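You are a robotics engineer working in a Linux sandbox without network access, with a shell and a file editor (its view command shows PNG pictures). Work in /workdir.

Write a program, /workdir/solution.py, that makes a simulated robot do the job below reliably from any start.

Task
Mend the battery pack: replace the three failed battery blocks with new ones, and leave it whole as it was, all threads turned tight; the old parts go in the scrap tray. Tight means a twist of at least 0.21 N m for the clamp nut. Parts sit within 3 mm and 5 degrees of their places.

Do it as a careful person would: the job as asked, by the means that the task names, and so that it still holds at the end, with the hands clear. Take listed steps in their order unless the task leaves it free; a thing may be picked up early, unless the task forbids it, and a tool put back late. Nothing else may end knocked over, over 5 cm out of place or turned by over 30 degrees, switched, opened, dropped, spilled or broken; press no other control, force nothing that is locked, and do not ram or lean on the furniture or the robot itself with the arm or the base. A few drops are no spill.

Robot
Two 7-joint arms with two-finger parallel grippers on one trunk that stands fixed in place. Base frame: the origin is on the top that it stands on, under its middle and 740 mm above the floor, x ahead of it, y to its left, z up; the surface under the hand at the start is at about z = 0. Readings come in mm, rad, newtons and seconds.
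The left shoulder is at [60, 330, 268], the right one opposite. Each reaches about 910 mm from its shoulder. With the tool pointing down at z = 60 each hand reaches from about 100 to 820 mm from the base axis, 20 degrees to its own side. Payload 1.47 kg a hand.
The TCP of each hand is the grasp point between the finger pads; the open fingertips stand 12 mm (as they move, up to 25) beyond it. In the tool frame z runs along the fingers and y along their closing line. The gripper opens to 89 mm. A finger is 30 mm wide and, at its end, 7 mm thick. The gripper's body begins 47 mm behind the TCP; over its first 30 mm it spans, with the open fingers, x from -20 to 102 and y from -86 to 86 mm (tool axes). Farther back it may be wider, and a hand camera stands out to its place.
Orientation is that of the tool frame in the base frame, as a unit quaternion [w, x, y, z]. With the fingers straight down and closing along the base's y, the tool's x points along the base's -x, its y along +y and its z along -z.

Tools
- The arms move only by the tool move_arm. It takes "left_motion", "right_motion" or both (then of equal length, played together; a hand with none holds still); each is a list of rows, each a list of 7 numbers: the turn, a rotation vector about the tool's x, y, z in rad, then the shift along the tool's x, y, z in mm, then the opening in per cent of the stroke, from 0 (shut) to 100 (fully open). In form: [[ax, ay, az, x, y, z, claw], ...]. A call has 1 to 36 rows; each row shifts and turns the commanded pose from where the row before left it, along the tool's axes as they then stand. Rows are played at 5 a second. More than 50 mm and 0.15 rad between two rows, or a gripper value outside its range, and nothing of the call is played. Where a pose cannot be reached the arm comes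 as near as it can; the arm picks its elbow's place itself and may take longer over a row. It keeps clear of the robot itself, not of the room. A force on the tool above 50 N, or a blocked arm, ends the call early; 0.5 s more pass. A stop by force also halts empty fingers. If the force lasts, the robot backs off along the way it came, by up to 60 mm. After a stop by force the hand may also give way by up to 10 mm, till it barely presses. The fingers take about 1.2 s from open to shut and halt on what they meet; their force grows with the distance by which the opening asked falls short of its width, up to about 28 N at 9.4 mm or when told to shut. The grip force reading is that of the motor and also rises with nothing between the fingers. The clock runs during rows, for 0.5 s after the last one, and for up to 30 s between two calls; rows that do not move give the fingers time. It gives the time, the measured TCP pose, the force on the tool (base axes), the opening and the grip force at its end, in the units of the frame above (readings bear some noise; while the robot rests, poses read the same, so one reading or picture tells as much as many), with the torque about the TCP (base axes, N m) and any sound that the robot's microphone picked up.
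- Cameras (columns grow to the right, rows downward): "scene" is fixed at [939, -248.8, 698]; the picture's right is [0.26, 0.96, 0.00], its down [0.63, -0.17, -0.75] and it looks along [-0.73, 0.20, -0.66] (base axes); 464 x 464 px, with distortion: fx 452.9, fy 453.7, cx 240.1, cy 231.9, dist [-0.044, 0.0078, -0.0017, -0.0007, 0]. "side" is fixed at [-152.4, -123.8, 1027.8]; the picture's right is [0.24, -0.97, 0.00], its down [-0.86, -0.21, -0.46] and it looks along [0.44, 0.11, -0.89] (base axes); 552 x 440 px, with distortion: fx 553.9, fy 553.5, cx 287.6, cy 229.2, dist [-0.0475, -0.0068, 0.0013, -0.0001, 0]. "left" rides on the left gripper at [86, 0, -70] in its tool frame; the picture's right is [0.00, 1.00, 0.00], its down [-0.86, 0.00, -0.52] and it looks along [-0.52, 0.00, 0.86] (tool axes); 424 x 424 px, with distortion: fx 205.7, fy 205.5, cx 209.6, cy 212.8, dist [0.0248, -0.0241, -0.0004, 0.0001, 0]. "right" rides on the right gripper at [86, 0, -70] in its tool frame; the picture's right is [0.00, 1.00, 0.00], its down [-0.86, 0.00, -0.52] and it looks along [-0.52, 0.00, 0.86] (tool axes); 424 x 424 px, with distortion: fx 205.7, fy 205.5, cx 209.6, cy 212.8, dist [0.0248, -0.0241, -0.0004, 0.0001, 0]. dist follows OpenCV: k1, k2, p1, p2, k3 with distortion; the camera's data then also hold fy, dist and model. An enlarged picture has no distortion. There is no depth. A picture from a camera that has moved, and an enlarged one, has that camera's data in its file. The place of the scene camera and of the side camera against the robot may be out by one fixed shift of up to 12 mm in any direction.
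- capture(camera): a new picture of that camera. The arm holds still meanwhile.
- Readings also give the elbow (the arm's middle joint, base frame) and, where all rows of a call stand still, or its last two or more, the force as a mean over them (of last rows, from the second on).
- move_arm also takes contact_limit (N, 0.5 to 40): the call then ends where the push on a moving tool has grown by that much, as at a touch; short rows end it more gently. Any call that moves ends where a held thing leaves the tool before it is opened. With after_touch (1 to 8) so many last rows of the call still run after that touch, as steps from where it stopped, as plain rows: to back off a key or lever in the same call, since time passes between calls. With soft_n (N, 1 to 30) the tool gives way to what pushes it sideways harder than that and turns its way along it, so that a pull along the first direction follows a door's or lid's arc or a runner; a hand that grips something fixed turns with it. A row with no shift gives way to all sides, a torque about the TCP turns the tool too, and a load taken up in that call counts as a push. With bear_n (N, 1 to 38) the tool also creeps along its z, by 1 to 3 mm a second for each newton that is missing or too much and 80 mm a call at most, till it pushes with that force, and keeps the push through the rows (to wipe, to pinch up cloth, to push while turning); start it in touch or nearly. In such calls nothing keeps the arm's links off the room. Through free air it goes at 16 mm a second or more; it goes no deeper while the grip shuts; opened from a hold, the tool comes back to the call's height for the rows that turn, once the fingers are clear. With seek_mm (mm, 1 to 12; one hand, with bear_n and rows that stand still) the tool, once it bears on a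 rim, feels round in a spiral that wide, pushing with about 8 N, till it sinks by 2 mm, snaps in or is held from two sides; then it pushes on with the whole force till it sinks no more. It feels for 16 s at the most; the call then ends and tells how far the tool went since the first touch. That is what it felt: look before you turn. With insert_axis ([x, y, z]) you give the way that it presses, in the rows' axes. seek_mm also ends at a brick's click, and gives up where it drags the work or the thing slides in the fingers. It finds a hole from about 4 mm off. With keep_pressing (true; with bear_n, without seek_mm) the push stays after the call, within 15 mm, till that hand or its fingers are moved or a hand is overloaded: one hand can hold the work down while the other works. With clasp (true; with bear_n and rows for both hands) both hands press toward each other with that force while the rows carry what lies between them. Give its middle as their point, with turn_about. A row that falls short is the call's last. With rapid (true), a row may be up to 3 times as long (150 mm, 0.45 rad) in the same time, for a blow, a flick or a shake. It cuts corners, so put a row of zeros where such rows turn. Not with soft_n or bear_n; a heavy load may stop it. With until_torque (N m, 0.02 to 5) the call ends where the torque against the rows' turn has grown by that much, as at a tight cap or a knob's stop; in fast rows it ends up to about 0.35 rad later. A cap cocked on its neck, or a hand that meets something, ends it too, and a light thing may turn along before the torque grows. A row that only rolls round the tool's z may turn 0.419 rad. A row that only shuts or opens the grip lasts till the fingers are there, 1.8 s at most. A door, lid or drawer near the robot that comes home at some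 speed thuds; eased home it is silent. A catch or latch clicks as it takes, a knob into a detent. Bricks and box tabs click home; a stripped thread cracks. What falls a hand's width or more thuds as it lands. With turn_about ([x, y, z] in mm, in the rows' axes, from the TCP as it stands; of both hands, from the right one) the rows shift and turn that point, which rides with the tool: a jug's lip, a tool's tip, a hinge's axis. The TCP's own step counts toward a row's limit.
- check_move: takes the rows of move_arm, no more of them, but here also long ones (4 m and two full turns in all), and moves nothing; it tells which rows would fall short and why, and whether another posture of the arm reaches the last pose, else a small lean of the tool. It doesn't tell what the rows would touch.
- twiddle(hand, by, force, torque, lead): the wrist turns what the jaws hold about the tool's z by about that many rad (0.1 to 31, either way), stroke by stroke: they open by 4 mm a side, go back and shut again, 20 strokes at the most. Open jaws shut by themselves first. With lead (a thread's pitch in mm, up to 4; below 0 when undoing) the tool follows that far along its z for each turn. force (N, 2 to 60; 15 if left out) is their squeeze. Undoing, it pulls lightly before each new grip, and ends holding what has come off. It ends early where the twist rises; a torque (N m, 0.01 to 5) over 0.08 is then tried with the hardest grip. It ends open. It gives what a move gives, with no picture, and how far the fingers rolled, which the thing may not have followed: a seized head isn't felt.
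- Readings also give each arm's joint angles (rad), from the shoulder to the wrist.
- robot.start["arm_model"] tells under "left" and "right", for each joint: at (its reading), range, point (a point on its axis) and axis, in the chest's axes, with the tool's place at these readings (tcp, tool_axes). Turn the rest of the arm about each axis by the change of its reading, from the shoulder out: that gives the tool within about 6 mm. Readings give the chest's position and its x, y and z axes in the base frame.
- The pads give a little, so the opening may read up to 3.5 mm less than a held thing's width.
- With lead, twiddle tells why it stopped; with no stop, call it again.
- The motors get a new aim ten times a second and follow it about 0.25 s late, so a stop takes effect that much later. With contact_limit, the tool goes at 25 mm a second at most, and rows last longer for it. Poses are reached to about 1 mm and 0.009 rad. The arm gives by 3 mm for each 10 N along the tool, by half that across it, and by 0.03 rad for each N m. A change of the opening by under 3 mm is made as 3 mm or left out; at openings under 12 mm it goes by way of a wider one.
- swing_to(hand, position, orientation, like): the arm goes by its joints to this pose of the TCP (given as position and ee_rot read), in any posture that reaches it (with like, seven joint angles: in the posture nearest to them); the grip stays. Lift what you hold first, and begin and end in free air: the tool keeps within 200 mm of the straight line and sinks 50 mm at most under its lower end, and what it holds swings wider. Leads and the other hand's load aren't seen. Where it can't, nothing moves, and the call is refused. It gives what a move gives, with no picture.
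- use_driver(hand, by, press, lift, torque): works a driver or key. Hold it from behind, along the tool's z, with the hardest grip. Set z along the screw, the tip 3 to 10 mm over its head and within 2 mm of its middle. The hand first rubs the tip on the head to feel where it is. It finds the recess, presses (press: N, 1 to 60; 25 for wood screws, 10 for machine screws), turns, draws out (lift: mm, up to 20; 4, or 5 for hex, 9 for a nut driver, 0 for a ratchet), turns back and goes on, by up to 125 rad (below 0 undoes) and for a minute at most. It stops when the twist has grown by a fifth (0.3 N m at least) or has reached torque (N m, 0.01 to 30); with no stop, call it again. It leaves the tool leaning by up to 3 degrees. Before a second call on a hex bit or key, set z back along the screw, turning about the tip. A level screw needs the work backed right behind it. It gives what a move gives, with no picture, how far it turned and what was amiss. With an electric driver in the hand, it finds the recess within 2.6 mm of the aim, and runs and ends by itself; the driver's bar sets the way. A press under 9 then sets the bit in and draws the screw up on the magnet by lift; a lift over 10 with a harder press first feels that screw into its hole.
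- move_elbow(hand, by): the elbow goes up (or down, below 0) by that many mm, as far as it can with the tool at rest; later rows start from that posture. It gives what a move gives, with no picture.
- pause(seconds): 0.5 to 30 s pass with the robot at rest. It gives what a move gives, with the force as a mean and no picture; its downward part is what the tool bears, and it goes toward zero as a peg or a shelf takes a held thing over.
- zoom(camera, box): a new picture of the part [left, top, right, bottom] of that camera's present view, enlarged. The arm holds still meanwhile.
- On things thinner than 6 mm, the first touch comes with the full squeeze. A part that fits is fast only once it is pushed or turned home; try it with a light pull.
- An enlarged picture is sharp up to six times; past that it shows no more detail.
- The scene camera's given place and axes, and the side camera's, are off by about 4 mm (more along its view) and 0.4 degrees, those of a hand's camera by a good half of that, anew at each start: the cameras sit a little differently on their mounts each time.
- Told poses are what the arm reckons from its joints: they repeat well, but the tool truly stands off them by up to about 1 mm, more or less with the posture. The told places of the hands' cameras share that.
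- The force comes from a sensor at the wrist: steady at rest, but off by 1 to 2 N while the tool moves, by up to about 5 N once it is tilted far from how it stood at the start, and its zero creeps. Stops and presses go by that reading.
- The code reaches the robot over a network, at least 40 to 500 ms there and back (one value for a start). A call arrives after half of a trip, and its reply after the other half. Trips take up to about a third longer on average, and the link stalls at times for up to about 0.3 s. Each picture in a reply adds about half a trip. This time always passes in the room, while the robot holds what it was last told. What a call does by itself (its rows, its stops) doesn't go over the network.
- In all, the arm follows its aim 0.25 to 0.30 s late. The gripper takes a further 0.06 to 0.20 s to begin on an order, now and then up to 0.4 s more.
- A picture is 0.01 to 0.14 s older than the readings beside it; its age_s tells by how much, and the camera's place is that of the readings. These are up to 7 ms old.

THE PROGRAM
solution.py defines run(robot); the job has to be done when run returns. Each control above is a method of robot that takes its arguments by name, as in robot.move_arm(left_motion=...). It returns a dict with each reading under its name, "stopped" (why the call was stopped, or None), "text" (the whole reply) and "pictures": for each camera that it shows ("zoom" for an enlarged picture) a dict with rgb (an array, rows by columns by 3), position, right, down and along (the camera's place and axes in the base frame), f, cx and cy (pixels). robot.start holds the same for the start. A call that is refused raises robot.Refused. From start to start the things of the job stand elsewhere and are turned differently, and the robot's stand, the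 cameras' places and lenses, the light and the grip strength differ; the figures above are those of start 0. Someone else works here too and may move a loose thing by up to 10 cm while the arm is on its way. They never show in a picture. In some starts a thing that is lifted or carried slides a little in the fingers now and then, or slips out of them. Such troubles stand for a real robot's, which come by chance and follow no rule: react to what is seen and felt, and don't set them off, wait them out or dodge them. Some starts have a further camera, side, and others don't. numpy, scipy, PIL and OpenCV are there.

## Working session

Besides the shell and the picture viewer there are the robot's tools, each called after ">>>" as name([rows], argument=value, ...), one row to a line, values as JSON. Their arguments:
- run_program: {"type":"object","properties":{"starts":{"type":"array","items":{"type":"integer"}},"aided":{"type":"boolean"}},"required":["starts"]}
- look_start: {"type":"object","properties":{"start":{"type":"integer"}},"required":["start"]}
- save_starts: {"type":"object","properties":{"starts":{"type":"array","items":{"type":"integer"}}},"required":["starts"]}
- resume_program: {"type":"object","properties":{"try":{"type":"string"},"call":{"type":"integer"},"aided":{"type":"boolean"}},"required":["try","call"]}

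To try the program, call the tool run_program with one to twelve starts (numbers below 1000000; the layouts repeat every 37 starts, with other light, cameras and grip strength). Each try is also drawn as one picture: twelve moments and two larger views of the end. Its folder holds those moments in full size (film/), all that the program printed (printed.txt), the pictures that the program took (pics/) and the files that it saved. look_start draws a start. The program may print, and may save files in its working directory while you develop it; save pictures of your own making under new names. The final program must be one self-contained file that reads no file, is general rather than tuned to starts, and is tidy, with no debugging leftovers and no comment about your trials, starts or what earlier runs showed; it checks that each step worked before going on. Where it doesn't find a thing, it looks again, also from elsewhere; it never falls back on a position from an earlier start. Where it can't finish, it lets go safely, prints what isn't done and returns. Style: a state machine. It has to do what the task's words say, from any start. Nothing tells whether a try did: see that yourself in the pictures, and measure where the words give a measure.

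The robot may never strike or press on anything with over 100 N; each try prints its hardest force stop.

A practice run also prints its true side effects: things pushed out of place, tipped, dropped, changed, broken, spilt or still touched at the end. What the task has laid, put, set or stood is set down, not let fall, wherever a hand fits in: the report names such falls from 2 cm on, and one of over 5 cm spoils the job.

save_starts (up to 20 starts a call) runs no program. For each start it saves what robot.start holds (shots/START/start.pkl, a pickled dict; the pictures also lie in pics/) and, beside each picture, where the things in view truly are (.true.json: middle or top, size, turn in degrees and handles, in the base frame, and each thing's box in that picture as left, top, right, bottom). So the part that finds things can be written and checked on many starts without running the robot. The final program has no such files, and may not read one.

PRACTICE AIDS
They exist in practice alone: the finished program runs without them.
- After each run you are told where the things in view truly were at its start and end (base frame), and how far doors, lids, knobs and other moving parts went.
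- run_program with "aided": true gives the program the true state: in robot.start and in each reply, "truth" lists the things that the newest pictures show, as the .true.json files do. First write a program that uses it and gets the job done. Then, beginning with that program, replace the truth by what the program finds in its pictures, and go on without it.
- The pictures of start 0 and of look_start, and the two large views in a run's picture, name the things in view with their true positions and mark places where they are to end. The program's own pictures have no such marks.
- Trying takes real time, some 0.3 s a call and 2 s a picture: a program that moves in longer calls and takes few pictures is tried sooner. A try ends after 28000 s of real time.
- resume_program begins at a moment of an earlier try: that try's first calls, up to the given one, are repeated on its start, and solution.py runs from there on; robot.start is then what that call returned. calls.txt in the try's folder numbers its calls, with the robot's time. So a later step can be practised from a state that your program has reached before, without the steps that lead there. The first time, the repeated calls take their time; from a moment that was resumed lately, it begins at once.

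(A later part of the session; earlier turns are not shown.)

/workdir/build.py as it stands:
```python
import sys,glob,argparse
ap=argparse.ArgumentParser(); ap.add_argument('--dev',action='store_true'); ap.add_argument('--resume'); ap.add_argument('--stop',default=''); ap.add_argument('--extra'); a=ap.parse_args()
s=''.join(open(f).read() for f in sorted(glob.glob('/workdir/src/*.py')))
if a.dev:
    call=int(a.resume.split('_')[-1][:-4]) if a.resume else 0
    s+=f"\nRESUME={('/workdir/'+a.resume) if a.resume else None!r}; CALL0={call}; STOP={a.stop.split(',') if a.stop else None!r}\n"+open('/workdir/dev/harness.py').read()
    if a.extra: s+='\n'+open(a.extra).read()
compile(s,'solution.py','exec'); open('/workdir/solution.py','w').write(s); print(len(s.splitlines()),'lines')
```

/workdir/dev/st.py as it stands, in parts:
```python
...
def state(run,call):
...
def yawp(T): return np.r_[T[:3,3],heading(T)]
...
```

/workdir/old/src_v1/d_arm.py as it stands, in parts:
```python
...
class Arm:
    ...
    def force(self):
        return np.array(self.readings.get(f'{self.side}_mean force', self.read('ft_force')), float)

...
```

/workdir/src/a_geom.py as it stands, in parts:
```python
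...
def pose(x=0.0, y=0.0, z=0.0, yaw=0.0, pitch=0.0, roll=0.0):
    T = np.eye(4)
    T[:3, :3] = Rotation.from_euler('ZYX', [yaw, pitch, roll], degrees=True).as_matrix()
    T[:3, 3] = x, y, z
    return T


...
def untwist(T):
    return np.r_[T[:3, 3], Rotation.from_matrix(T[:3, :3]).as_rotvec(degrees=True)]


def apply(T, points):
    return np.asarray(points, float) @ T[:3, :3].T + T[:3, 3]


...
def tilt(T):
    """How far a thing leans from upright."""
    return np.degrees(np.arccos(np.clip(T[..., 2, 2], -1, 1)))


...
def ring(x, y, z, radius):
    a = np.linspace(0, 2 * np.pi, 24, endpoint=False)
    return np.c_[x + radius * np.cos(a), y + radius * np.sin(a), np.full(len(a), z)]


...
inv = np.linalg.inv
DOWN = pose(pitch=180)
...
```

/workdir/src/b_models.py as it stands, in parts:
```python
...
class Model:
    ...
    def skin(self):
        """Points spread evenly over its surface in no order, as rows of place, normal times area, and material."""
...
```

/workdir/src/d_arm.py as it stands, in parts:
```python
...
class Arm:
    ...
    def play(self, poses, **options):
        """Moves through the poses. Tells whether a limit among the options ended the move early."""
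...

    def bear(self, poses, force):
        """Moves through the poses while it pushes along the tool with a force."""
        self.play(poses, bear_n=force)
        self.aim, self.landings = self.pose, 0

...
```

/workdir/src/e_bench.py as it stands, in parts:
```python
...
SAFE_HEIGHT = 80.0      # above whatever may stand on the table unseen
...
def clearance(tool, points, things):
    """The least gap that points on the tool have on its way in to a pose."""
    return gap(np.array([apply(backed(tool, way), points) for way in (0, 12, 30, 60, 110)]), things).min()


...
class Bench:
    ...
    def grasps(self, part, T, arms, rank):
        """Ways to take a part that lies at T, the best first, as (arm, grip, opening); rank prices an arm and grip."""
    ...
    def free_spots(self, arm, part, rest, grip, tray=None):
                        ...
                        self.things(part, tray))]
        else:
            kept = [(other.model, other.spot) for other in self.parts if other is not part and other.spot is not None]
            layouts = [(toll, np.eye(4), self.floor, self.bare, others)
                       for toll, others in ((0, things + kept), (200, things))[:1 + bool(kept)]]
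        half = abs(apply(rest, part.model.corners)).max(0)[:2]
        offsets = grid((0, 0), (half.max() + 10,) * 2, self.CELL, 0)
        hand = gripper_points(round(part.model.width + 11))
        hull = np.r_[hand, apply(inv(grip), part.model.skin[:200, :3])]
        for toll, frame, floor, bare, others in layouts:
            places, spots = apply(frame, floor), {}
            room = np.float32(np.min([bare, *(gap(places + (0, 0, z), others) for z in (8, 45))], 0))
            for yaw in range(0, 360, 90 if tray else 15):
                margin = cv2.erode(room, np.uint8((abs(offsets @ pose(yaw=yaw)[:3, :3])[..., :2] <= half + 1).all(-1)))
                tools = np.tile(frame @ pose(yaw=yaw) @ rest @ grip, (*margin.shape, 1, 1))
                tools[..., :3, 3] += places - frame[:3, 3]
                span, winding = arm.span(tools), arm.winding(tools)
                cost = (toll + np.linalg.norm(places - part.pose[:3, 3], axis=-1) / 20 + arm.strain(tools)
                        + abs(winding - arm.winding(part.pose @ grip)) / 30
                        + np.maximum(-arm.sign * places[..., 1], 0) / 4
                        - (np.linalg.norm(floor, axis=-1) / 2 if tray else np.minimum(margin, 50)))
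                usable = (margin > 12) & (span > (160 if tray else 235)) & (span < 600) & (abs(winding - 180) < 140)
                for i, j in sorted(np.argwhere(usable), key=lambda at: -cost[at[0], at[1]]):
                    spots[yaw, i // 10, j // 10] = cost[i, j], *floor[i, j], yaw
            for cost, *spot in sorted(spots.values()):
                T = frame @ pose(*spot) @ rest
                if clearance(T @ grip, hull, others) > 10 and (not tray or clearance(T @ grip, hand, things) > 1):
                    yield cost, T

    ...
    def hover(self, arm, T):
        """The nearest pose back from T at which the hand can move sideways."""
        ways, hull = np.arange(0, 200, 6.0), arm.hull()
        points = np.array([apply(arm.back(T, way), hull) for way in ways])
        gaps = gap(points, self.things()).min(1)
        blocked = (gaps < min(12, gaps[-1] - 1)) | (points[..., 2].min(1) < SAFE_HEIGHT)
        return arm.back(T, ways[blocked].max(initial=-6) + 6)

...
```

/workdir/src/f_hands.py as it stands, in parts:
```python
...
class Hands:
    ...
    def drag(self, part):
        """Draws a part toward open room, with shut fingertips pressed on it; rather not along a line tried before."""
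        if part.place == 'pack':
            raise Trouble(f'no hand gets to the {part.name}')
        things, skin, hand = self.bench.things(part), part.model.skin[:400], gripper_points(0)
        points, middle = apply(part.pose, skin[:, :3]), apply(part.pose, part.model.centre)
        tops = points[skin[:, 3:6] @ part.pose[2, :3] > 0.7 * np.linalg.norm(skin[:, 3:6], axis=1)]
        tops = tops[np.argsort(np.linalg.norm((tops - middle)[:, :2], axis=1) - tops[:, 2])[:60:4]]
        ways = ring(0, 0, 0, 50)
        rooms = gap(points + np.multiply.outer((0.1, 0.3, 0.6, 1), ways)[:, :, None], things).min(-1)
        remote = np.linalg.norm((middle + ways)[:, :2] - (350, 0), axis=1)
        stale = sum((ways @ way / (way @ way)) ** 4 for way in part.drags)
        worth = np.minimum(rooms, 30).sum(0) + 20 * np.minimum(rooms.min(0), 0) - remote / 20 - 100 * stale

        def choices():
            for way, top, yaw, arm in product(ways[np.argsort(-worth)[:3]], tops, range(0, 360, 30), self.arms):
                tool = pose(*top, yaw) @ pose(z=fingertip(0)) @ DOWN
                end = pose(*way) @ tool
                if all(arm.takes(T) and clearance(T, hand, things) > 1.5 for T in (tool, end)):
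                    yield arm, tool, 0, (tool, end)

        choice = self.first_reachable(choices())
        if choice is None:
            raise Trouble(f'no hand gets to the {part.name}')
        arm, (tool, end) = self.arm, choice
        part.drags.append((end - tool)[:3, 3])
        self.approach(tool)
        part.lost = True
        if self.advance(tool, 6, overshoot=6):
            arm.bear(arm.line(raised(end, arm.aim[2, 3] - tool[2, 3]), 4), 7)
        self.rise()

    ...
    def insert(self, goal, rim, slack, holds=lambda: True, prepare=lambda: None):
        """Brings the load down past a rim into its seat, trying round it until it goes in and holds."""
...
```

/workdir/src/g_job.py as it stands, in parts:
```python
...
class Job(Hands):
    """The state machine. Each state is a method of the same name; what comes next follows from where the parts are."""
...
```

```bash
cd /workdir; python - <<'E'
import sys; sys.path.insert(0,'dev'); from ed import *
sub(E,"""        blocked = (gaps < min(12, gaps[-1] - 1)) | (points[..., 2].min(1) < SAFE_HEIGHT)
""","""        near = (gaps < min(12, gaps.max() - 1)) & (ways < ways[gaps.argmax()])
        blocked = near | (points[..., 2].min(1) < SAFE_HEIGHT)
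""")
sub(E,"for way in (0, 12, 30, 60, 110)]), things).min()","for way in (0, 5, 13, 22, 31, 60, 110)]), things).min()")
sub(E,"""                usable = (margin > 12) & (span > (160 if tray else 235)) & (span < 600) & (abs(winding - 180) < 140)
""","""                usable = (margin > 12) & (np.minimum(span, apart) > least) & (span < 600) & (abs(winding - 180) < 140)
""")
sub(E,"""            places, spots = apply(frame, floor), {}
""","""            places, spots = apply(frame, floor), {}
            apart = np.linalg.norm(places[..., :2] - arm.shoulder, axis=-1)
""")
sub(E,"""        hull = np.r_[hand, apply(inv(grip), part.model.skin[:200, :3])]
        for toll""","""        hull = np.r_[hand, apply(inv(grip), part.model.skin[:200, :3])]
        least = 160 if tray else 235 if tilt(rest) < 1 else 290     # distance from the shoulder
        for toll""")
E
cd dev; cat > q1.py <<'E'
from st import *
import time
job=state('041_start160',705); b=job.bench; arm=job.arms[1]
part=[p for p in job.failed if p.place=='astray'][0]
t=time.time()
for k,(a,g,o) in enumerate(islice(b.grasps(part,part.pose,job.arms,lambda other,_:300*(other is not arm)),8)):
    T=part.pose@g.pose; a.opening=o
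    print(a.side,g.cost,g.width,o,yawp(T),180-tilt(T), untwist(g.pose@inv(DOWN)), 'hover', b.hover(a,T)[:3,3])
print(time.time()-t)
E
python q1.py; grep -n "drag/" ../runs/04*/log.txt | grep bear | cut -c1-200
```

```text
1.868636131286621
../runs/040_start152/log.txt:309:317 654.5 r drag/bear n13 [7] p[459.3, -538.2, 40.8] y-0.2 j144 F[ 2.6 -0.8  5.8] T-0.01 w0.0
../runs/040_start152/log.txt:330:346 698.0 r drag/bear n13 [7] p[410.5, -540.3, 40.6] y0.1 j144 F[ 2.3 -0.1  6.5] T0.0 w0.0
../runs/040_start152/log.txt:351:375 741.9 r drag/bear n13 [7] p[363.6, -540.3, 40.6] y0.2 j144 F[2.1 1.2 7.3] T-0.02 w0.0
../runs/040_start152/log.txt:374:406 788.7 r drag/bear n13 [7] p[316.1, -543.2, 40.6] y-0.2 j139 F[1.4 1.  6. ] T-0.06 w0.0
../runs/040_start152/log.txt:397:437 835.1 r drag/bear n13 [7] p[367.2, -544.5, 40.6] y-0.0 j147 F[-1.  -0.4  7. ] T0.01 w0.0
../runs/040_start152/log.txt:421:469 882.2 r drag/bear n13 [7] p[316.8, -545.5, 40.7] y0.1 j139 F[2.6 0.7 5.3] T0.0 w0.0
../runs/040_start152/log.txt:443:499 927.2 r drag/bear n13 [7] p[367.0, -546.5, 40.7] y-0.0 j148 F[-3.1 -0.1  6.9] T-0.02 w0.0
../runs/040_start152/log.txt:464:529 973.0 r drag/bear n13 [7] p[311.3, -548.6, 40.4] y-0.2 j138 F[1.4 0.8 5.8] T-0.04 w0.0
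../runs/040_start152/log.txt:485:558 1016.9 r drag/bear n13 [7] p[362.8, -549.8, 40.7] y-0.1 j146 F[-3.  -0.6  6.3] T0.01 w0.0
../runs/040_start152/log.txt:509:590 1064.6 r drag/bear n13 [7] p[309.6, -550.7, 40.7] y-0.0 j138 F[ 1.3 -0.1  7.7] T-0.02 w0.0
../runs/040_start152/log.txt:531:620 1109.4 r drag/bear n13 [7] p[264.2, -540.7, 40.7] y-0.1 j129 F[ 2.8 -0.4  5.8] T0.0 w0.0
../runs/040_start152/log.txt:554:652 1156.9 r drag/bear n13 [7] p[312.2, -539.9, 40.7] y0.1 j138 F[-4.3  0.   9.4] T0.02 w0.0
../runs/040_start152/log.txt:578:684 1204.5 r drag/bear n13 [7] p[260.9, -541.2, 40.8] y-0.0 j131 F[2.7 1.  5.9] T-0.01 w0.0
../runs/040_start152/log.txt:601:716 1252.6 r drag/bear n13 [7] p[310.7, -542.9, 40.7] y0.1 j137 F[-4.1 -0.7  9.1] T-0.02 w0.0
../runs/040_start152/log.txt:624:747 1298.3 r drag/bear n13 [7] p[355.5, -543.2, 40.7] y-0.0 j146 F[-2.5 -1.   6. ] T-0.01 w0.0
../runs/040_start152/log.txt:646:777 1343.4 r drag/bear n13 [7] p[305.1, -546.5, 40.7] y0.1 j136 F[2.4 0.4 5.6] T-0.01 w0.0
../runs/040_start152/log.txt:667:806 1386.8 r drag/bear n13 [7] p[356.3, -548.0, 40.7] y0.2 j146 F[-0.7  0.1  7.4] T0.0 w0.0
../runs/040_start152/log.txt:688:836 1433.3 r drag/bear n13 [7] p[304.3, -551.4, 40.8] y-0.1 j137 F[3.5 1.3 7.6] T0.0 w0.0
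../runs/040_start152/log.txt:711:867 1479.4 r drag/bear n13 [7] p[258.5, -539.0, 40.6] y-0.2 j130 F[1.6 0.9 5.9] T-0.03 w0.0
../runs/040_start152/log.txt:734:899 1527.8 r drag/bear n13 [7] p[307.6, -553.0, 40.6] y0.0 j137 F[-0.6  0.   4.6] T0.01 w0.0
../runs/040_start152/log.txt:758:931 1575.2 r drag/bear n13 [7] p[258.2, -542.2, 40.7] y0.2 j127 F[3.  0.3 5.6] T0.0 w0.0
../runs/040_start152/log.txt:782:963 1623.1 r drag/bear n13 [7] p[307.4, -543.7, 40.8] y-0.1 j137 F[-3.5  0.1  7.9] T0.0 w0.0
../runs/040_start152/log.txt:806:995 1671.2 r drag/bear n13 [7] p[258.6, -544.1, 40.5] y-0.0 j128 F[3.1 1.1 6. ] T-0.02 w0.0
../runs/040_start152/log.txt:862:1066 1775.5 r drag/bear n13 [7] p[309.1, -545.7, 40.5] y-0.0 j137 F[-0.8 -0.1  7.5] T0.01 w0.0
../runs/040_start152/log.txt:884:1098 1823.3 r drag/bear n13 [7] p[359.4, -546.8, 40.5] y0.2 j147 F[-1.2  0.9  7.8] T0.02 w0.0
../runs/040_start152/log.txt:904:1128 1868.1 r drag/bear n13 [7] p[309.4, -548.6, 40.4] y0.1 j138 F[2.6 0.9 7.3] T0.0 w0.0
../runs/040_start152/log.txt:926:1160 1916.0 r drag/bear n13 [7] p[357.9, -550.6, 40.6] y-0.1 j147 F[-3.9  0.7  8.5] T0.01 w0.0
../runs/040_start152/log.txt:946:1190 1960.6 r drag/bear n13 [7] p[309.3, -553.0, 40.8] y-0.0 j138 F[2.5 0.7 6.6] T0.0 w0.0
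../runs/040_start152/log.txt:967:1222 2008.3 r drag/bear n13 [7] p[261.5, -543.3, 40.7] y0.1 j126 F[ 1.2 -0.2  8.3] T-0.01 w0.0
../runs/040_start152/log.txt:988:1254 2055.7 r drag/bear n13 [7] p[312.6, -545.3, 40.7] y-0.2 j138 F[-2.7 -0.7  8.1] T0.05 w0.0
../runs/040_start152/log.txt:1009:1285 2102.0 r drag/bear n13 [7] p[261.5, -546.9, 40.8] y-0.0 j127 F[3.5 0.  6.9] T0.01 w0.0
../runs/040_start152/log.txt:1031:1317 2149.5 r drag/bear n13 [7] p[311.2, -546.3, 40.5] y-0.0 j136 F[-3.3 -0.1  7.2] T-0.01 w0.0
../runs/040_start152/log.txt:1054:1350 2199.1 r drag/bear n13 [7] p[258.5, -547.2, 40.8] y-0.1 j127 F[3.6 1.3 7.6] T0.01 w0.0
../runs/040_start152/log.txt:1077:1383 2248.1 r drag/bear n13 [7] p[308.3, -548.6, 40.7] y-0.0 j137 F[-4.4  0.7  9.6] T0.05 w0.0
../runs/040_start152/log.txt:1098:1414 2294.1 r drag/bear n13 [7] p[355.0, -549.9, 40.8] y-0.1 j146 F[-3.1 -0.7  6.3] T0.01 w0.0
../runs/040_start152/log.txt:1118:1444 2339.6 r drag/bear n13 [7] p[304.9, -551.7, 40.7] y0.3 j137 F[ 3.4 -0.2  6.6] T0.02 w0.0
../runs/040_start152/log.txt:1137:1474 2384.6 r drag/bear n13 [7] p[259.0, -540.5, 40.6] y0.2 j126 F[ 2.  -1.2  5.2] T0.01 w0.0
../runs/040_start152/log.txt:1159:1507 2433.8 r drag/bear n13 [7] p[308.3, -555.7, 40.6] y-0.0 j136 F[-4.2 -0.3  9.1] T0.04 w0.0
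../runs/040_start152/log.txt:1182:1540 2482.7 r drag/bear n13 [7] p[255.0, -544.5, 40.8] y-0.0 j126 F[ 3.5 -0.2  6.9] T-0.02 w0.0
../runs/040_start152/log.txt:1203:1572 2531.0 r drag/bear n13 [7] p[209.3, -534.8, 40.5] y0.1 j125 F[3.7 0.  7.6] T0.03 w0.0
../runs/040_start152/log.txt:1225:1604 2579.2 r drag/bear n13 [7] p[258.5, -546.9, 40.7] y-0.1 j125 F[-3.1  0.8  6.8] T0.03 w0.0
../runs/040_start152/log.txt:1247:1637 2628.8 r drag/bear n13 [7] p[305.0, -547.5, 40.8] y0.1 j136 F[-4.   0.9  9.1] T0.01 w0.0
../runs/040_start152/log.txt:1268:1668 2675.2 r drag/bear n13 [7] p[256.0, -539.2, 40.7] y0.1 j125 F[ 1.8 -0.6  5.2] T0.03 w0.0
../runs/040_start152/log.txt:1291:1701 2724.3 r drag/bear n13 [7] p[302.3, -551.1, 40.7] y-0.0 j135 F[-3.9  1.1  7.6] T0.02 w0.0
../runs/040_start152/log.txt:1312:1732 2771.0 r drag/bear n13 [7] p[250.5, -541.5, 40.7] y-0.0 j123 F[2.6 0.4 6.8] T0.01 w0.0
../runs/040_start152/log.txt:1333:1764 2818.9 r drag/bear n13 [7] p[298.3, -553.8, 40.8] y-0.1 j135 F[-1.6  0.7  6.4] T0.01 w0.0
../runs/040_start152/log.txt:1356:1797 2868.9 r drag/bear n13 [7] p[246.0, -542.5, 40.6] y-0.0 j124 F[0.5 0.  6.8] T-0.01 w0.0
../runs/040_start152/log.txt:1377:1829 2916.8 r drag/bear n13 [7] p[202.0, -532.8, 40.6] y0.1 j118 F[1.3 0.6 7.3] T0.02 w0.0
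../runs/040_start152/log.txt:1401:1863 2967.6 r drag/bear n13 [7] p[249.0, -544.6, 40.5] y-0.0 j130 F[-4.1  1.4  9.2] T0.02 w0.0
../runs/040_start152/log.txt:1423:1896 3017.4 r drag/bear n13 [7] p[200.3, -535.0, 40.8] y0.2 j114 F[ 3.3 -0.3  7. ] T0.03 w0.0
../runs/040_start152/log.txt:1446:1929 3068.4 r drag/bear n13 [7] p[249.9, -549.0, 40.6] y-0.1 j128 F[-2.6  2.2  6.8] T0.02 w0.0
../runs/040_start152/log.txt:1467:1961 3115.9 r drag/bear n13 [7] p[293.2, -548.6, 40.6] y-0.1 j133 F[-3.6  1.   7.7] T0.02 w0.0
../runs/040_start152/log.txt:1488:1993 3164.2 r drag/bear n13 [7] p[241.7, -539.1, 40.7] y0.2 j124 F[ 2.5 -0.4  7.2] T0.0 w0.0
../runs/040_start152/log.txt:1510:2025 3211.5 r drag/bear n13 [7] p[291.4, -552.4, 40.6] y0.1 j133 F[-1.  -0.4  7.4] T0.04 w0.0
../runs/040_start152/log.txt:1533:2058 3260.8 r drag/bear n13 [7] p[238.5, -541.0, 40.5] y-0.2 j123 F[0.8 0.4 5.9] T0.0 w0.0
../runs/040_start152/log.txt:1554:2089 3308.2 r drag/bear n13 [7] p[191.8, -528.9, 40.4] y0.1 j122 F[ 2.2 -0.6  5.1] T0.03 w0.0
../runs/040_start152/log.txt:1576:2121 3358.2 r drag/bear n13 [7] p[241.0, -542.2, 40.5] y0.1 j124 F[-4.1  0.6  8.6] T0.05 w0.0
../runs/040_start152/log.txt:1597:2153 3406.3 r drag/bear n13 [7] p[187.8, -530.9, 40.6] y-0.0 j111 F[2.2 0.3 5.5] T-0.01 w0.0
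../runs/040_start152/log.txt:1652:2224 3509.2 r drag/bear n13 [7] p[236.5, -542.5, 40.7] y0.1 j123 F[-3.6  1.4  6.8] T0.01 w0.0
../runs/040_start152/log.txt:1676:2257 3558.3 r drag/bear n13 [7] p[280.9, -546.3, 40.5] y0.1 j133 F[-1.3  0.4  7.4] T0.0 w0.0
../runs/040_start152/log.txt:1700:2290 3607.8 r drag/bear n13 [7] p[228.7, -547.5, 40.4] y-0.1 j123 F[2.4 1.  8. ] T-0.01 w0.0
../runs/040_start152/log.txt:1722:2321 3654.2 r drag/bear n13 [7] p[277.1, -548.5, 40.6] y-0.2 j131 F[-4.3  0.   8.2] T0.03 w0.0
../runs/040_start152/log.txt:1746:2354 3704.0 r drag/bear n13 [7] p[226.8, -536.6, 40.6] y-0.2 j121 F[0.7 0.1 6.5] T-0.02 w0.0
../runs/040_start152/log.txt:1768:2385 3751.4 r drag/bear n13 [7] p[276.9, -548.9, 40.6] y0.1 j133 F[-1.7  0.6  7.5] T0.04 w0.0
../runs/040_start152/log.txt:1792:2418 3801.8 r drag/bear n13 [7] p[227.4, -539.5, 40.6] y-0.1 j123 F[3.4 0.1 7.1] T0.0 w0.0
../runs/040_start152/log.txt:1814:2449 3850.1 r drag/bear n13 [7] p[181.2, -529.2, 40.6] y0.2 j112 F[ 3.5 -0.6  7.3] T0.02 w0.0
../runs/040_start152/log.txt:1838:2482 3899.5 r drag/bear n13 [7] p[229.2, -540.8, 40.5] y-0.2 j125 F[-3.5  2.9  8.5] T-0.03 w0.0
../runs/040_start152/log.txt:1862:2515 3949.0 r drag/bear n13 [7] p[175.3, -529.1, 40.7] y0.1 j116 F[3.1 1.8 8.1] T0.02 w0.0
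../runs/040_start152/log.txt:1887:2549 3998.6 r drag/bear n13 [7] p[225.9, -543.0, 40.7] y-0.1 j127 F[-2.7  0.   8. ] T0.02 w0.0
../runs/040_start152/log.txt:1910:2581 4047.3 r drag/bear n13 [7] p[268.7, -544.8, 40.6] y-0.2 j134 F[-3.9  0.   7.6] T0.02 w0.0
../runs/040_start152/log.txt:1934:2614 4097.3 r drag/bear n13 [7] p[316.1, -558.6, 40.7] y0.1 j138 F[-1.7  1.4  7.6] T0.0 w0.0
../runs/040_start152/log.txt:1956:2645 4143.6 r drag/bear n13 [7] p[268.3, -547.2, 40.6] y-0.0 j129 F[3.5 0.1 6.9] T0.0 w0.0
../runs/040_start152/log.txt:1979:2677 4191.4 r drag/bear n13 [7] p[221.5, -536.8, 40.6] y0.2 j122 F[2.2 0.  5.4] T-0.01 w0.0
../runs/040_start152/log.txt:2001:2708 4237.5 r drag/bear n13 [7] p[268.9, -548.5, 40.6] y-0.0 j130 F[-3.4  0.2  6.2] T0.0 w0.0
../runs/040_start152/log.txt:2026:2742 4287.7 r drag/bear n13 [7] p[222.1, -536.4, 40.6] y-0.1 j123 F[2.2 0.5 7.9] T0.0 w0.0
../runs/040_start152/log.txt:2050:2775 4336.9 r drag/bear n13 [7] p[177.1, -526.0, 40.8] y0.1 j113 F[2.2 2.  9. ] T0.0 w0.0
../runs/040_start152/log.txt:2176:2930 4571.5 r drag/bear n13 [7] p[223.3, -545.8, 40.6] y0.1 j118 F[-2.9 -0.4  6. ] T0.0 w0.0
../runs/040_start152/log.txt:2236:3008 4696.4 r drag/bear n13 [7] p[269.2, -545.6, 40.6] y-0.1 j112 F[-0.4  0.7  6.2] T0.04 w0.0
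../runs/040_start152/log.txt:2258:3041 4746.1 r drag/bear n13 [7] p[221.5, -535.1, 40.6] y0.2 j124 F[3.7 1.2 7.4] T0.0 w0.0
../runs/040_start156/log.txt:260:257 518.0 l drag/bear n13 [7] p[319.4, -55.4, 103.7] y0.3 j-121 F[ 3.2 -1.   8. ] T-0.03 w0.0
../runs/040_start156/log.txt:289:290 574.8 l drag/bear n13 [7] p[318.0, -41.1, 96.0] y-0.1 j-122 F[1.  1.5 4.6] T0.0 w0.0
../runs/040_start156/log.txt:318:323 632.5 l drag/bear n13 [7] p[318.6, -41.4, 95.9] y-0.0 j-122 F[ 1.1 -0.2  2. ] T-0.02 w0.0
../runs/040_start156/log.txt:347:356 689.9 l drag/bear n13 [7] p[317.4, -40.3, 96.4] y-0.1 j-122 F[ 0.2 -0.2  0.7] T-0.03 w0.0
../runs/040_start156/log.txt:376:389 746.1 l drag/bear n13 [7] p[317.9, -41.1, 98.7] y-0.0 j-122 F[-0.2  0.   0.5] T-0.03 w0.0
../runs/040_start156/log.txt:405:422 804.0 l drag/bear n13 [7] p[317.2, -40.5, 96.1] y-0.2 j-122 F[1.1 0.5 2.5] T-0.02 w0.0
../runs/040_start156/log.txt:433:454 861.8 l drag/bear n13 [7] p[319.0, -41.0, 97.3] y0.1 j-122 F[0.1 0.2 0.3] T-0.04 w0.0
../runs/040_start156/log.txt:463:488 920.9 l drag/bear n13 [7] p[319.0, -41.3, 96.1] y-0.2 j-120 F[ 1.4 -0.3  2.8] T-0.03 w0.0
../runs/040_start156/log.txt:493:522 979.2 l drag/bear n13 [7] p[318.7, -41.2, 95.8] y0.1 j-120 F[0.7 0.2 2.8] T-0.04 w0.0
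../runs/040_start156/log.txt:522:555 1036.7 l drag/bear n13 [7] p[318.1, -41.2, 96.3] y0.2 j-120 F[-0.1 -0.4  0.7] T-0.04 w0.0
../runs/040_start156/log.txt:549:586 1091.4 l drag/bear n13 [7] p[317.6, -40.6, 96.5] y-0.1 j-122 F[-0.1 -0.2  0.4] T-0.04 w0.0
../runs/040_start156/log.txt:578:619 1147.9 l drag/bear n13 [7] p[318.3, -41.7, 96.9] y0.1 j-121 F[-0.3  0.1  0.6] T-0.04 w0.0
../runs/040_start156/log.txt:608:653 1206.1 l drag/bear n13 [7] p[319.4, -40.9, 96.2] y0.1 j-122 F[ 2.2 -0.4  3.6] T-0.02 w0.0
../runs/040_start156/log.txt:635:684 1261.5 l drag/bear n13 [7] p[318.1, -40.6, 96.2] y0.1 j-122 F[-0.3 -0.4  0.3] T-0.04 w0.0
../runs/040_start156/log.txt:664:717 1318.6 l drag/bear n13 [7] p[317.5, -41.0, 97.4] y-0.3 j-122 F[-0.1 -0.4  0.3] T-0.04 w0.0
../runs/040_start156/log.txt:695:752 1378.3 l drag/bear n13 [7] p[317.5, -40.5, 96.6] y-0.0 j-120 F[-0.2 -0.3  0.3] T-0.04 w0.0
../runs/040_start156/log.txt:723:784 1433.8 l drag/bear n13 [7] p[318.2, -40.4, 96.9] y0.1 j-120 F[-0.3 -0.2  0.5] T-0.04 w0.0
../runs/040_start156/log.txt:752:817 1488.8 l drag/bear n13 [7] p[319.3, -41.3, 96.0] y-0.1 j-121 F[2.  0.5 3.9] T-0.01 w0.0
../runs/040_start156/log.txt:781:850 1545.6 l drag/bear n13 [7] p[317.1, -41.3, 96.1] y-0.2 j-121 F[-0.9  0.8  2.9] T-0.02 w0.0
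../runs/040_start156/log.txt:810:883 1602.3 l drag/bear n13 [7] p[318.4, -40.7, 96.0] y0.1 j-121 F[0.5 0.5 3. ] T-0.02 w0.0
../runs/040_start156/log.txt:839:916 1659.3 l drag/bear n13 [7] p[318.0, -41.1, 96.0] y0.1 j-122 F[ 1.6 -0.2  3.6] T0.0 w0.0
../runs/040_start156/log.txt:868:949 1716.3 l drag/bear n13 [7] p[316.5, -40.7, 98.1] y-0.2 j-122 F[-0.2 -0.5  0.4] T-0.02 w0.0
../runs/040_start156/log.txt:897:982 1773.8 l drag/bear n13 [7] p[318.2, -41.3, 96.9] y-0.2 j-122 F[-0.3 -0.2  0.3] T-0.03 w0.0
../runs/040_start156/log.txt:926:1015 1829.9 l drag/bear n13 [7] p[317.2, -40.6, 97.9] y0.1 j-122 F[-0.4 -0.4  0.2] T-0.02 w0.0
../runs/040_start156/log.txt:955:1048 1886.4 l drag/bear n13 [7] p[317.6, -40.9, 96.5] y0.1 j-120 F[-0.4 -0.3  0. ] T-0.02 w0.0
../runs/040_start156/log.txt:984:1081 1941.3 l drag/bear n13 [7] p[317.8, -41.1, 96.2] y0.1 j-120 F[-0.1 -0.2  1. ] T-0.03 w0.0
../runs/040_start156/log.txt:1013:1114 1997.3 l drag/bear n13 [7] p[318.5, -40.6, 96.3] y-0.3 j-121 F[ 1.1 -0.6  3.8] T-0.01 w0.0
../runs/040_start156/log.txt:1042:1147 2053.8 l drag/bear n13 [7] p[318.8, -40.7, 95.9] y0.1 j-121 F[1.3 0.  4. ] T-0.01 w0.0
../runs/040_start156/log.txt:1071:1180 2109.6 l drag/bear n13 [7] p[318.4, -40.2, 97.2] y0.0 j-121 F[-0.7 -0.2  0.3] T-0.03 w0.0
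../runs/040_start156/log.txt:1100:1213 2164.3 l drag/bear n13 [7] p[318.2, -41.1, 97.2] y0.1 j-122 F[-0.4 -0.4  0.7] T-0.03 w0.0
../runs/040_start156/log.txt:1129:1246 2222.5 l drag/bear n13 [7] p[317.9, -40.6, 97.7] y-0.2 j-122 F[-0.6 -0.4  0.4] T-0.03 w0.0
../runs/040_start156/log.txt:1159:1280 2281.2 l drag/bear n13 [7] p[317.9, -40.8, 97.1] y-0.0 j-120 F[-0.6  0.1  0.3] T-0.04 w0.0
../runs/040_start156/log.txt:1189:1314 2339.2 l drag/bear n13 [7] p[318.2, -40.6, 96.7] y-0.0 j-120 F[-1.1 -0.9  0.6] T-0.02 w0.0
../runs/040_start156/log.txt:1218:1347 2396.8 l drag/bear n13 [7] p[316.8, -40.9, 96.9] y-0.1 j-121 F[-0.8 -0.5  0.7] T-0.02 w0.0
../runs/040_start156/log.txt:1247:1380 2455.4 l drag/bear n13 [7] p[320.6, -41.4, 96.1] y0.1 j-121 F[2.3 0.6 5. ] T0.0 w0.0
../runs/040_start156/log.txt:1275:1412 2512.0 l drag/bear n13 [7] p[317.8, -40.8, 97.2] y-0.1 j-121 F[-0.9 -0.3  0.4] T-0.03 w0.0
../runs/040_start156/log.txt:1304:1445 2567.3 l drag/bear n13 [7] p[316.8, -40.6, 96.1] y-0.1 j-121 F[-0.6 -0.5  0.4] T-0.04 w0.0
../runs/040_start156/log.txt:1333:1478 2624.2 l drag/bear n13 [7] p[317.8, -40.2, 96.3] y-0.2 j-122 F[-0.4 -0.1  0.5] T-0.04 w0.0
../runs/040_start156/log.txt:1362:1511 2680.7 l drag/bear n13 [7] p[319.0, -40.6, 96.0] y-0.1 j-122 F[1.4 0.2 3.3] T-0.02 w0.0
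../runs/040_start156/log.txt:1390:1543 2736.8 l drag/bear n13 [7] p[317.3, -40.8, 97.0] y0.0 j-122 F[-0.5 -0.1  0.3] T-0.04 w0.0
../runs/040_start156/log.txt:1419:1576 2793.1 l drag/bear n13 [7] p[317.9, -40.7, 97.1] y-0.0 j-122 F[-0.6 -0.8  0. ] T-0.03 w0.0
../runs/040_start156/log.txt:1449:1610 2850.8 l drag/bear n13 [7] p[318.7, -40.3, 96.2] y-0.0 j-120 F[ 1.  -0.8  2.4] T-0.02 w0.0
../runs/040_start156/log.txt:1477:1642 2906.9 l drag/bear n13 [7] p[318.1, -40.9, 96.0] y0.1 j-120 F[ 0.8 -0.2  1.8] T-0.02 w0.0
../runs/040_start156/log.txt:1506:1675 2962.9 l drag/bear n13 [7] p[317.7, -40.6, 97.9] y-0.2 j-120 F[-0.5 -0.3  0.3] T-0.03 w0.0
../runs/040_start156/log.txt:1536:1709 3023.3 l drag/bear n13 [7] p[319.5, -40.3, 96.3] y-0.0 j-121 F[ 1.2 -0.4  2.4] T-0.01 w0.0
../runs/040_start156/log.txt:1564:1741 3080.6 l drag/bear n13 [7] p[317.7, -40.6, 97.9] y0.1 j-121 F[-0.1 -0.2  0.1] T-0.01 w0.0
../runs/040_start156/log.txt:1593:1774 3138.8 l drag/bear n13 [7] p[317.7, -40.7, 96.2] y-0.2 j-121 F[ 0.8 -0.2  1.7] T0.0 w0.0
../runs/040_start156/log.txt:1622:1807 3194.8 l drag/bear n13 [7] p[318.0, -41.3, 96.1] y-0.1 j-122 F[1.2 0.2 2.6] T0.01 w0.0
../runs/040_start156/log.txt:1651:1840 3252.9 l drag/bear n13 [7] p[317.9, -40.9, 97.8] y0.1 j-122 F[ 0.1 -0.3  0. ] T0.0 w0.0
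../runs/040_start156/log.txt:1679:1872 3310.8 l drag/bear n13 [7] p[318.0, -40.7, 95.9] y-0.0 j-122 F[ 0.7 -0.7  1.6] T0.01 w0.0
../runs/040_start156/log.txt:1708:1905 3366.4 l drag/bear n13 [7] p[317.9, -40.3, 97.4] y-0.0 j-122 F[-0.5 -0.3  0.1] T-0.02 w0.0
../runs/040_start156/log.txt:1739:1940 3426.7 l drag/bear n13 [7] p[320.7, -41.1, 96.1] y0.3 j-120 F[ 3.2 -0.4  6.2] T0.02 w0.0
../runs/040_start156/log.txt:1768:1973 3484.2 l drag/bear n13 [7] p[317.6, -41.4, 97.4] y0.1 j-120 F[ 0.1  0.3 -0.4] T-0.02 w0.0
../runs/040_start156/log.txt:1795:2004 3539.1 l drag/bear n13 [7] p[318.8, -41.2, 96.1] y-0.1 j-121 F[ 0.1 -0.3  0. ] T0.0 w0.0
../runs/040_start156/log.txt:1824:2037 3595.7 l drag/bear n13 [7] p[317.4, -40.3, 97.0] y-0.2 j-121 F[ 0.3 -0.4 -0.3] T0.0 w0.0
../runs/040_start156/log.txt:1853:2070 3652.4 l drag/bear n13 [7] p[318.1, -40.1, 96.2] y0.0 j-121 F[-0.3 -0.3 -0.4] T0.0 w0.0
../runs/040_start156/log.txt:1882:2103 3710.2 l drag/bear n13 [7] p[318.2, -41.0, 96.1] y-0.0 j-122 F[1.1 0.5 2.1] T0.0 w0.0
../runs/040_start156/log.txt:1911:2136 3768.1 l drag/bear n13 [7] p[317.1, -40.3, 96.8] y-0.0 j-122 F[-0.1  0.  -0.5] T-0.01 w0.0
../runs/040_start156/log.txt:1940:2169 3825.1 l drag/bear n13 [7] p[317.8, -40.7, 97.8] y0.0 j-122 F[-0.1 -0.3 -0.7] T-0.01 w0.0
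../runs/040_start156/log.txt:1969:2202 3884.2 l drag/bear n13 [7] p[317.5, -40.1, 97.4] y0.0 j-122 F[ 0.1 -0.3 -0.4] T-0.01 w0.0
../runs/040_start156/log.txt:1999:2236 3942.0 l drag/bear n13 [7] p[317.4, -40.3, 97.1] y-0.1 j-120 F[ 0.2 -0.5 -0.8] T-0.02 w0.0
../runs/040_start156/log.txt:2027:2268 3997.1 l drag/bear n13 [7] p[318.3, -41.2, 97.4] y-0.0 j-120 F[ 0.3 -0.3 -0.3] T-0.02 w0.0
../runs/040_start156/log.txt:2055:2300 4053.7 l drag/bear n13 [7] p[318.3, -40.4, 96.2] y-0.0 j-120 F[ 1.1 -0.2  1.6] T0.01 w0.0
../runs/040_start156/log.txt:2084:2333 4112.8 l drag/bear n13 [7] p[318.0, -40.6, 96.7] y-0.3 j-121 F[ 0.1 -0.3 -0.1] T0.0 w0.0
../runs/040_start156/log.txt:2113:2366 4170.0 l drag/bear n13 [7] p[318.3, -40.1, 96.3] y-0.1 j-121 F[ 0.4 -0.4 -0.3] T0.01 w0.0
../runs/040_start156/log.txt:2142:2399 4226.6 l drag/bear n13 [7] p[316.7, -40.2, 96.4] y-0.0 j-121 F[ 0.1 -0.8 -0.9] T0.01 w0.0
../runs/040_start156/log.txt:2171:2432 4282.9 l drag/bear n13 [7] p[317.7, -40.8, 98.0] y-0.2 j-122 F[-0.1 -0.1 -0.3] T0.0 w0.0
../runs/040_start156/log.txt:2200:2465 4340.1 l drag/bear n13 [7] p[320.0, -40.9, 96.1] y0.2 j-121 F[2.4 0.  4. ] T0.03 w0.0
../runs/040_start156/log.txt:2229:2498 4395.4 l drag/bear n13 [7] p[319.4, -40.6, 96.2] y-0.1 j-122 F[0.5 0.6 2. ] T0.0 w0.0
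../runs/040_start156/log.txt:2258:2531 4452.5 l drag/bear n13 [7] p[318.1, -40.1, 96.7] y-0.0 j-122 F[ 0.2 -0.7 -0.1] T-0.01 w0.0
../runs/040_start156/log.txt:2287:2564 4509.4 l drag/bear n13 [7] p[317.3, -40.6, 96.7] y-0.0 j-122 F[ 0.  -0.6 -0.5] T-0.01 w0.0
../runs/040_start156/log.txt:2316:2597 4567.7 l drag/bear n13 [7] p[317.7, -39.9, 96.6] y0.1 j-122 F[ 0.  -0.2 -0.4] T-0.01 w0.0
../runs/040_start156/log.txt:2347:2632 4627.3 l drag/bear n13 [7] p[318.0, -40.7, 96.8] y-0.2 j-120 F[ 0.  -0.7  0.1] T-0.01 w0.0
../runs/040_start156/log.txt:2376:2665 4683.0 l drag/bear n13 [7] p[317.1, -40.5, 96.6] y-0.2 j-121 F[ 0.1 -0.3 -0.4] T-0.01 w0.0
../runs/040_start156/log.txt:2405:2698 4739.1 l drag/bear n13 [7] p[317.8, -40.9, 97.2] y0.1 j-121 F[ 0.5 -0.6 -0.4] T-0.02 w0.0
../runs/040_start156/log.txt:2434:2731 4794.1 l drag/bear n13 [7] p[319.2, -41.3, 96.0] y-0.1 j-121 F[2.2 0.  3.6] T0.0 w0.0
../runs/040_start156/log.txt:2462:2763 4847.8 l drag/bear n13 [7] p[317.4, -41.2, 97.5] y0.0 j-121 F[ 0.2 -0.4  0. ] T-0.03 w0.0
../runs/040_start156/log.txt:2491:2796 4904.4 l drag/bear n13 [7] p[317.5, -40.6, 96.4] y-0.0 j-121 F[ 0.2 -0.7 -0.2] T-0.03 w0.0
../runs/040_start156/log.txt:2521:2830 4962.5 l drag/bear n13 [7] p[318.1, -40.8, 96.9] y0.1 j-122 F[ 0.2 -0.5 -0.3] T-0.04 w0.0
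../runs/040_start156/log.txt:2549:2862 5018.8 l drag/bear n13 [7] p[317.1, -40.5, 98.2] y0.0 j-122 F[ 0.6 -0.5 -0.2] T-0.04 w0.0
../runs/040_start156/log.txt:2578:2895 5075.5 l drag/bear n13 [7] p[318.4, -40.2, 97.1] y-0.1 j-123 F[ 0.3 -0.5 -0.1] T-0.03 w0.0
../runs/040_start156/log.txt:2609:2930 5136.4 l drag/bear n13 [7] p[318.8, -39.8, 96.2] y0.1 j-120 F[ 0.3 -0.3 -0.4] T-0.03 w0.0
../runs/040_start156/log.txt:2637:2962 5192.5 l drag/bear n13 [7] p[316.5, -40.9, 97.9] y-0.2 j-120 F[ 0.6 -0.2  0.1] T-0.03 w0.0
../runs/040_start156/log.txt:2666:2995 5251.4 l drag/bear n13 [7] p[317.8, -40.2, 96.0] y0.1 j-120 F[ 0.1 -0.7 -0.1] T-0.02 w0.0
../runs/040_start156/log.txt:2695:3028 5309.4 l drag/bear n13 [7] p[319.0, -40.6, 95.9] y-0.1 j-121 F[ 2.9 -0.5  4.4] T0.01 w0.0
../runs/040_start156/log.txt:2724:3061 5366.1 l drag/bear n13 [7] p[318.4, -41.0, 96.2] y-0.0 j-121 F[ 1.  -0.1  2.2] T-0.01 w0.0
../runs/040_start156/log.txt:2752:3093 5423.2 l drag/bear n13 [7] p[317.8, -41.2, 97.7] y0.0 j-122 F[-0.1 -0.7 -0.3] T-0.01 w0.0
../runs/040_start156/log.txt:2781:3126 5478.8 l drag/bear n13 [7] p[317.6, -41.0, 97.7] y-0.0 j-122 F[-0.3  0.  -0.5] T-0.02 w0.0
../runs/040_start156/log.txt:2809:3158 5535.4 l drag/bear n13 [7] p[317.4, -40.4, 97.5] y0.1 j-122 F[ 0.1 -0.1 -0.4] T-0.02 w0.0
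../runs/040_start156/log.txt:2839:3192 5592.4 l drag/bear n13 [7] p[317.5, -40.2, 96.7] y0.0 j-120 F[ 0.4 -0.1 -0.1] T-0.01 w0.0
../runs/040_start156/log.txt:2867:3224 5648.9 l drag/bear n13 [7] p[317.9, -40.1, 96.1] y-0.1 j-120 F[ 0.4 -1.1  1.4] T-0.02 w0.0
../runs/040_start158/log.txt:212:212 477.1 l drag/bear n13 [7] p[442.2, -151.6, 40.3] y-0.2 j-136 F[-1.5  3.3  9.1] T-0.05 w0.0
../runs/040_start159/log.txt:435:415 896.4 l drag/bear n13 [7] p[267.4, 93.3, 44.5] y-0.1 j-128 F[ 0.6 -3.1  7.1] T-0.05 w0.0
../runs/041_start160/log.txt:214:212 455.4 l drag/bear n13 [7] p[444.6, 40.5, 47.5] y0.1 j-147 F[-3.2  0.5  8.1] T-0.01 w0.0
../runs/041_start160/log.txt:681:679 1232.9 l drag/bear n13 [7] p[266.0, -71.0, 106.2] y-0.1 j-112 F[ 2.4 -0.7  6. ] T0.01 w0.0
../runs/041_start160/log.txt:783:781 1393.7 l drag/bear n13 [7] p[266.0, -58.2, 100.1] y-0.1 j-115 F[ 0.  -0.1  0.5] T0.01 w0.0
../runs/041_start160/log.txt:852:850 1501.4 l drag/bear n13 [7] p[275.2, -113.8, 95.0] y-0.1 j-109 F[2.5 0.  3.4] T-0.01 w0.0
../runs/041_start160/log.txt:954:949 1660.7 l drag/bear n13 [7] p[320.5, -114.5, 101.7] y0.1 j-114 F[-0.5 11.4  4. ] T-0.07 w0.0
../runs/041_start163/log.txt:203:203 378.4 l drag/bear n13 [7] p[192.5, 100.8, 44.1] y-0.0 j-95 F[-2.  -0.8  8.2] T0.04 w0.0
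../runs/041_start166/log.txt:322:346 652.5 r drag/bear n13 [7] p[335.9, -363.1, 28.5] y90.0 j73 F[ 3.1 -1.3  5.7] T0.03 w0.0
../runs/041_start166/log.txt:348:379 706.0 r drag/bear n13 [7] p[372.2, -419.3, 49.8] y29.9 j129 F[ 0.3 -0.1  0. ] T0.02 w0.0
../runs/041_start167/log.txt:463:438 754.5 l drag/bear n13 [7] p[174.7, -1.0, 24.4] y90.1 j-17 F[4.5 0.6 6.7] T0.0 w0.0
../runs/041_start167/log.txt:486:468 794.9 l drag/bear n13 [7] p[198.4, 40.1, 40.5] y0.1 j-115 F[ 1.6 -2.   5.1] T-0.02 w0.0
```

```bash
cd /workdir; python - <<'E'
import sys; sys.path.insert(0,'dev'); from ed import *
sub(F,'''        """Draws a part toward open room, with shut fingertips pressed on it; rather not along a line tried before."""
''','''        """Draws a part toward open room, or upright if it leans, with shut fingertips pressed on it.

        Lines along which it has been drawn before come last.
        """
''')
sub(F,"""        ways = ring(0, 0, 0, 50)
""","""        leans = 12 < tilt(part.pose) < 50
        ways = ring(0, 0, 0, 28 if leans else 50)
""")
sub(F,"""- remote / 20 - 100 * stale
""","""- remote / 20 - 100 * stale
        worth -= leans * 10 * ways @ part.pose[:3, 2] / np.linalg.norm(part.pose[:2, 2] + 1e-9)
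""")
sub(F,"arm.aim[2, 3] - tool[2, 3]), 4), 7)","arm.aim[2, 3] - tool[2, 3]), 4), 7, contact_limit=9)")
sub(D,"""    def bear(self, poses, force):
        \"\"\"Moves through the poses while it pushes along the tool with a force.\"\"\"
        self.play(poses, bear_n=force)
""","""    def bear(self, poses, force, **options):
        \"\"\"Moves through the poses while it pushes along the tool with a force.\"\"\"
        self.play(poses, bear_n=force, **options)
""")
E
cat > dev/cap.py <<'E'
Job.STATES = 14
E
python build.py --dev --resume runs/041_start160/state_705.pkl --stop fit_block --extra dev/cap.py
```

```text
2136 lines
```

>>> resume_program(try="041_start160", call=705, aided=true)

```text
start 160: the program ran to its end; ended at 1685 s after 226 calls; force stops 0; side effects: bp failed was dropped, not set down; failed battery block was let fall 10 cm into its place; picture: runs/042_start160/film.png
truly, at the start (base frame, mm): battery block middle [195.0, 310.0, 33.0], turned -27.0 degrees; battery block middle [315.0, 103.0, 39.0], turned -90.0 degrees; battery block middle [86.0, 124.0, 33.0], turned -156.0 degrees; battery block middle [315.0, 19.0, 39.0], turned -90.0 degrees; battery block middle [315.0, -23.0, 39.0], turned -90.0 degrees; battery block middle [380.0, 272.0, 33.0], turned -78.0 degrees; clamp bar middle [315.0, 40.0, 80.0], turned -90.0 degrees; red bus bar middle [353.0, 40.0, 84.0], turned -90.0 degrees; black bus bar middle [277.0, 40.0, 84.0], turned -90.0 degrees; clamp nut middle [315.0, 180.0, 91.0], turned -90.0 degrees; clamp nut middle [315.0, -100.0, 91.0], turned -90.0 degrees; failed battery block middle [315.0, 145.0, 39.0], turned -90.0 degrees; failed battery block middle [315.0, 61.0, 39.0], turned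 -90.0 degrees; failed battery block middle [315.0, -65.0, 39.0], turned -90.0 degrees; scrap tray top [295.0, -290.0, 4.0], turned -90.0 degrees; leaflet middle [587.0, 102.0, 133.0], turned -87.0 degrees
truly, at the end (base frame, mm): battery block middle [195.0, 310.0, 33.0], turned -27.0 degrees; battery block middle [315.0, 103.0, 39.0], turned -90.0 degrees; battery block middle [86.0, 124.0, 33.0], turned -156.0 degrees; battery block middle [315.0, 19.0, 39.0], turned -90.0 degrees; battery block middle [315.0, -23.0, 39.0], turned -90.0 degrees; battery block middle [380.0, 272.0, 33.0], turned -78.0 degrees; clamp bar middle [195.0, 9.0, 12.0], turned 90.0 degrees; red bus bar middle [231.0, 486.0, 12.0], turned -30.0 degrees; black bus bar middle [436.0, -5.0, 12.0], turned -90.0 degrees; clamp nut middle [446.0, 455.0, 15.0], turned -169.0 degrees; clamp nut middle [485.0, -189.0, 15.0], turned -130.0 degrees; failed battery block middle [315.0, 145.0, 39.0], turned -90.0 degrees; failed battery block middle [315.0, 61.0, 39.0], turned -90.0 degrees; failed battery block middle [316.0, -71.0, 51.0], turned -90.0 degrees; scrap tray top [295.0, -290.0, 4.0], turned -90.0 degrees; scrap tray middle [295.0, -290.0, 20.0], turned -90.0 degrees
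Not done: scrap block (failed block), scrap block (failed block), scrap block (failed block), fit block (new block), fit block (new block), fit block (new block), fit bar (red bus bar), fit bar (black bus bar), fit bar (clamp bar), start nut (clamp nut), start nut (clamp nut), tighten nut (clamp nut), tighten nut (clamp nut)
clock 1685 calls 931
```

```bash
cd /workdir; grep "drag/\|SETTLE\|GRIP\|TROUBLE\|REFUSED" runs/042_start160/log.txt | cut -c1-200 | head -40
```

```text
710 1288.5 l drag/advance n3 [4] p[315.3, -71.6, 106.6] y0.1 j-117 F[-0.2  0.1  1.4] T0.02 w0.0 stopped in row 3 (left hand): touch
711 1290.0 l drag/bear n7 [7, 9] p[322.8, -66.6, 106.7] y0.1 j-118 F[1.  2.2 3. ] T0.05 w0.0 stopped in row 4 (left hand): touch
   SETTLE failed block astray [315.1  -58.58  20.41   0.05] tilt 21 err[-1.02 -0.2   0.3 ] dyaw0.1 tilt21
742 1345.7 l drag/advance n4 [4] p[316.1, -72.5, 106.8] y0.0 j-117 F[ 0.1 -0.5  1.4] T0.02 w0.0 stopped in row 4 (left hand): touch
743 1347.4 l drag/bear n8 [7, 9] p[309.8, -67.6, 106.6] y0.2 j-117 F[-0.5  0.1  1.9] T0.0 w0.0 stopped in row 5 (left hand): touch
   SETTLE failed block astray [313.82 -59.03  19.84  -0.01] tilt 20 err[-0.24  0.51 -0.22] dyaw-0.0 tilt21
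773 1403.6 l drag/advance n3 [4] p[315.1, -71.1, 106.4] y-0.2 j-117 F[ 0.4 -0.2  0.7] T0.02 w0.0 stopped in row 3 (left hand): touch
774 1405.2 l drag/bear n7 [7, 9] p[315.0, -65.5, 107.2] y-0.0 j-118 F[ 1.  -0.2  0.6] T0.01 w0.0 stopped in row 4 (left hand): touch
   SETTLE failed block astray [313.76 -58.87  20.19   0.05] tilt 20 err[-0.32  0.65  0.13] dyaw0.1 tilt20
805 1461.7 l drag/advance n4 [4] p[315.2, -71.5, 106.4] y-0.1 j-117 F[ 0.4 -0.2  0.8] T0.02 w0.0 stopped in row 4 (left hand): touch
806 1463.2 l drag/bear n8 [7, 9] p[310.5, -68.6, 106.4] y0.0 j-117 F[-1.   1.   2.4] T0.03 w0.0 stopped in row 4 (left hand): touch
   SETTLE failed block astray [313.69 -58.88  20.25   0.15] tilt 20 err[-0.38  0.61  0.18] dyaw0.1 tilt20
837 1519.6 l drag/advance n3 [4] p[315.2, -71.5, 106.4] y-0.0 j-117 F[0.3 0.  1.2] T0.03 w0.0 stopped in row 3 (left hand): touch
838 1520.9 l drag/bear n7 [7, 9] p[317.5, -70.0, 106.7] y-0.1 j-118 F[0.1 1.6 3.7] T0.0 w0.0 stopped in row 3 (left hand): touch
   SETTLE failed block astray [314.97 -58.88  20.14   0.07] tilt 20 err[-1.1   0.65  0.08] dyaw0.1 tilt20
870 1579.1 l drag/advance n4 [4] p[316.0, -70.6, 106.4] y-0.0 j-117 F[-0.2 -0.2  1.4] T0.02 w0.0 stopped in row 4 (left hand): touch
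871 1580.7 l drag/bear n7 [7, 9] p[317.0, -62.4, 107.9] y0.0 j-119 F[0.3 0.2 0.5] T0.02 w0.0 stopped in row 5 (left hand): touch
   SETTLE failed block astray [315.05 -59.29  20.26   0.01] tilt 20 err[-1.01  0.39  0.26] dyaw0.0 tilt20
901 1635.7 l drag/advance n4 [4] p[317.1, -71.5, 106.5] y0.3 j-117 F[ 0.5 -0.4  1.2] T0.02 w0.0 stopped in row 4 (left hand): touch
902 1637.1 l drag/bear n7 [7, 9] p[323.1, -69.7, 106.7] y0.3 j-118 F[1.3 1.6 3.9] T0.04 w0.0 stopped in row 4 (left hand): touch
   SETTLE failed block astray [314.84 -59.13  20.02   0.08] tilt 20 err[-1.21  0.45 -0.02] dyaw0.1 tilt20
```

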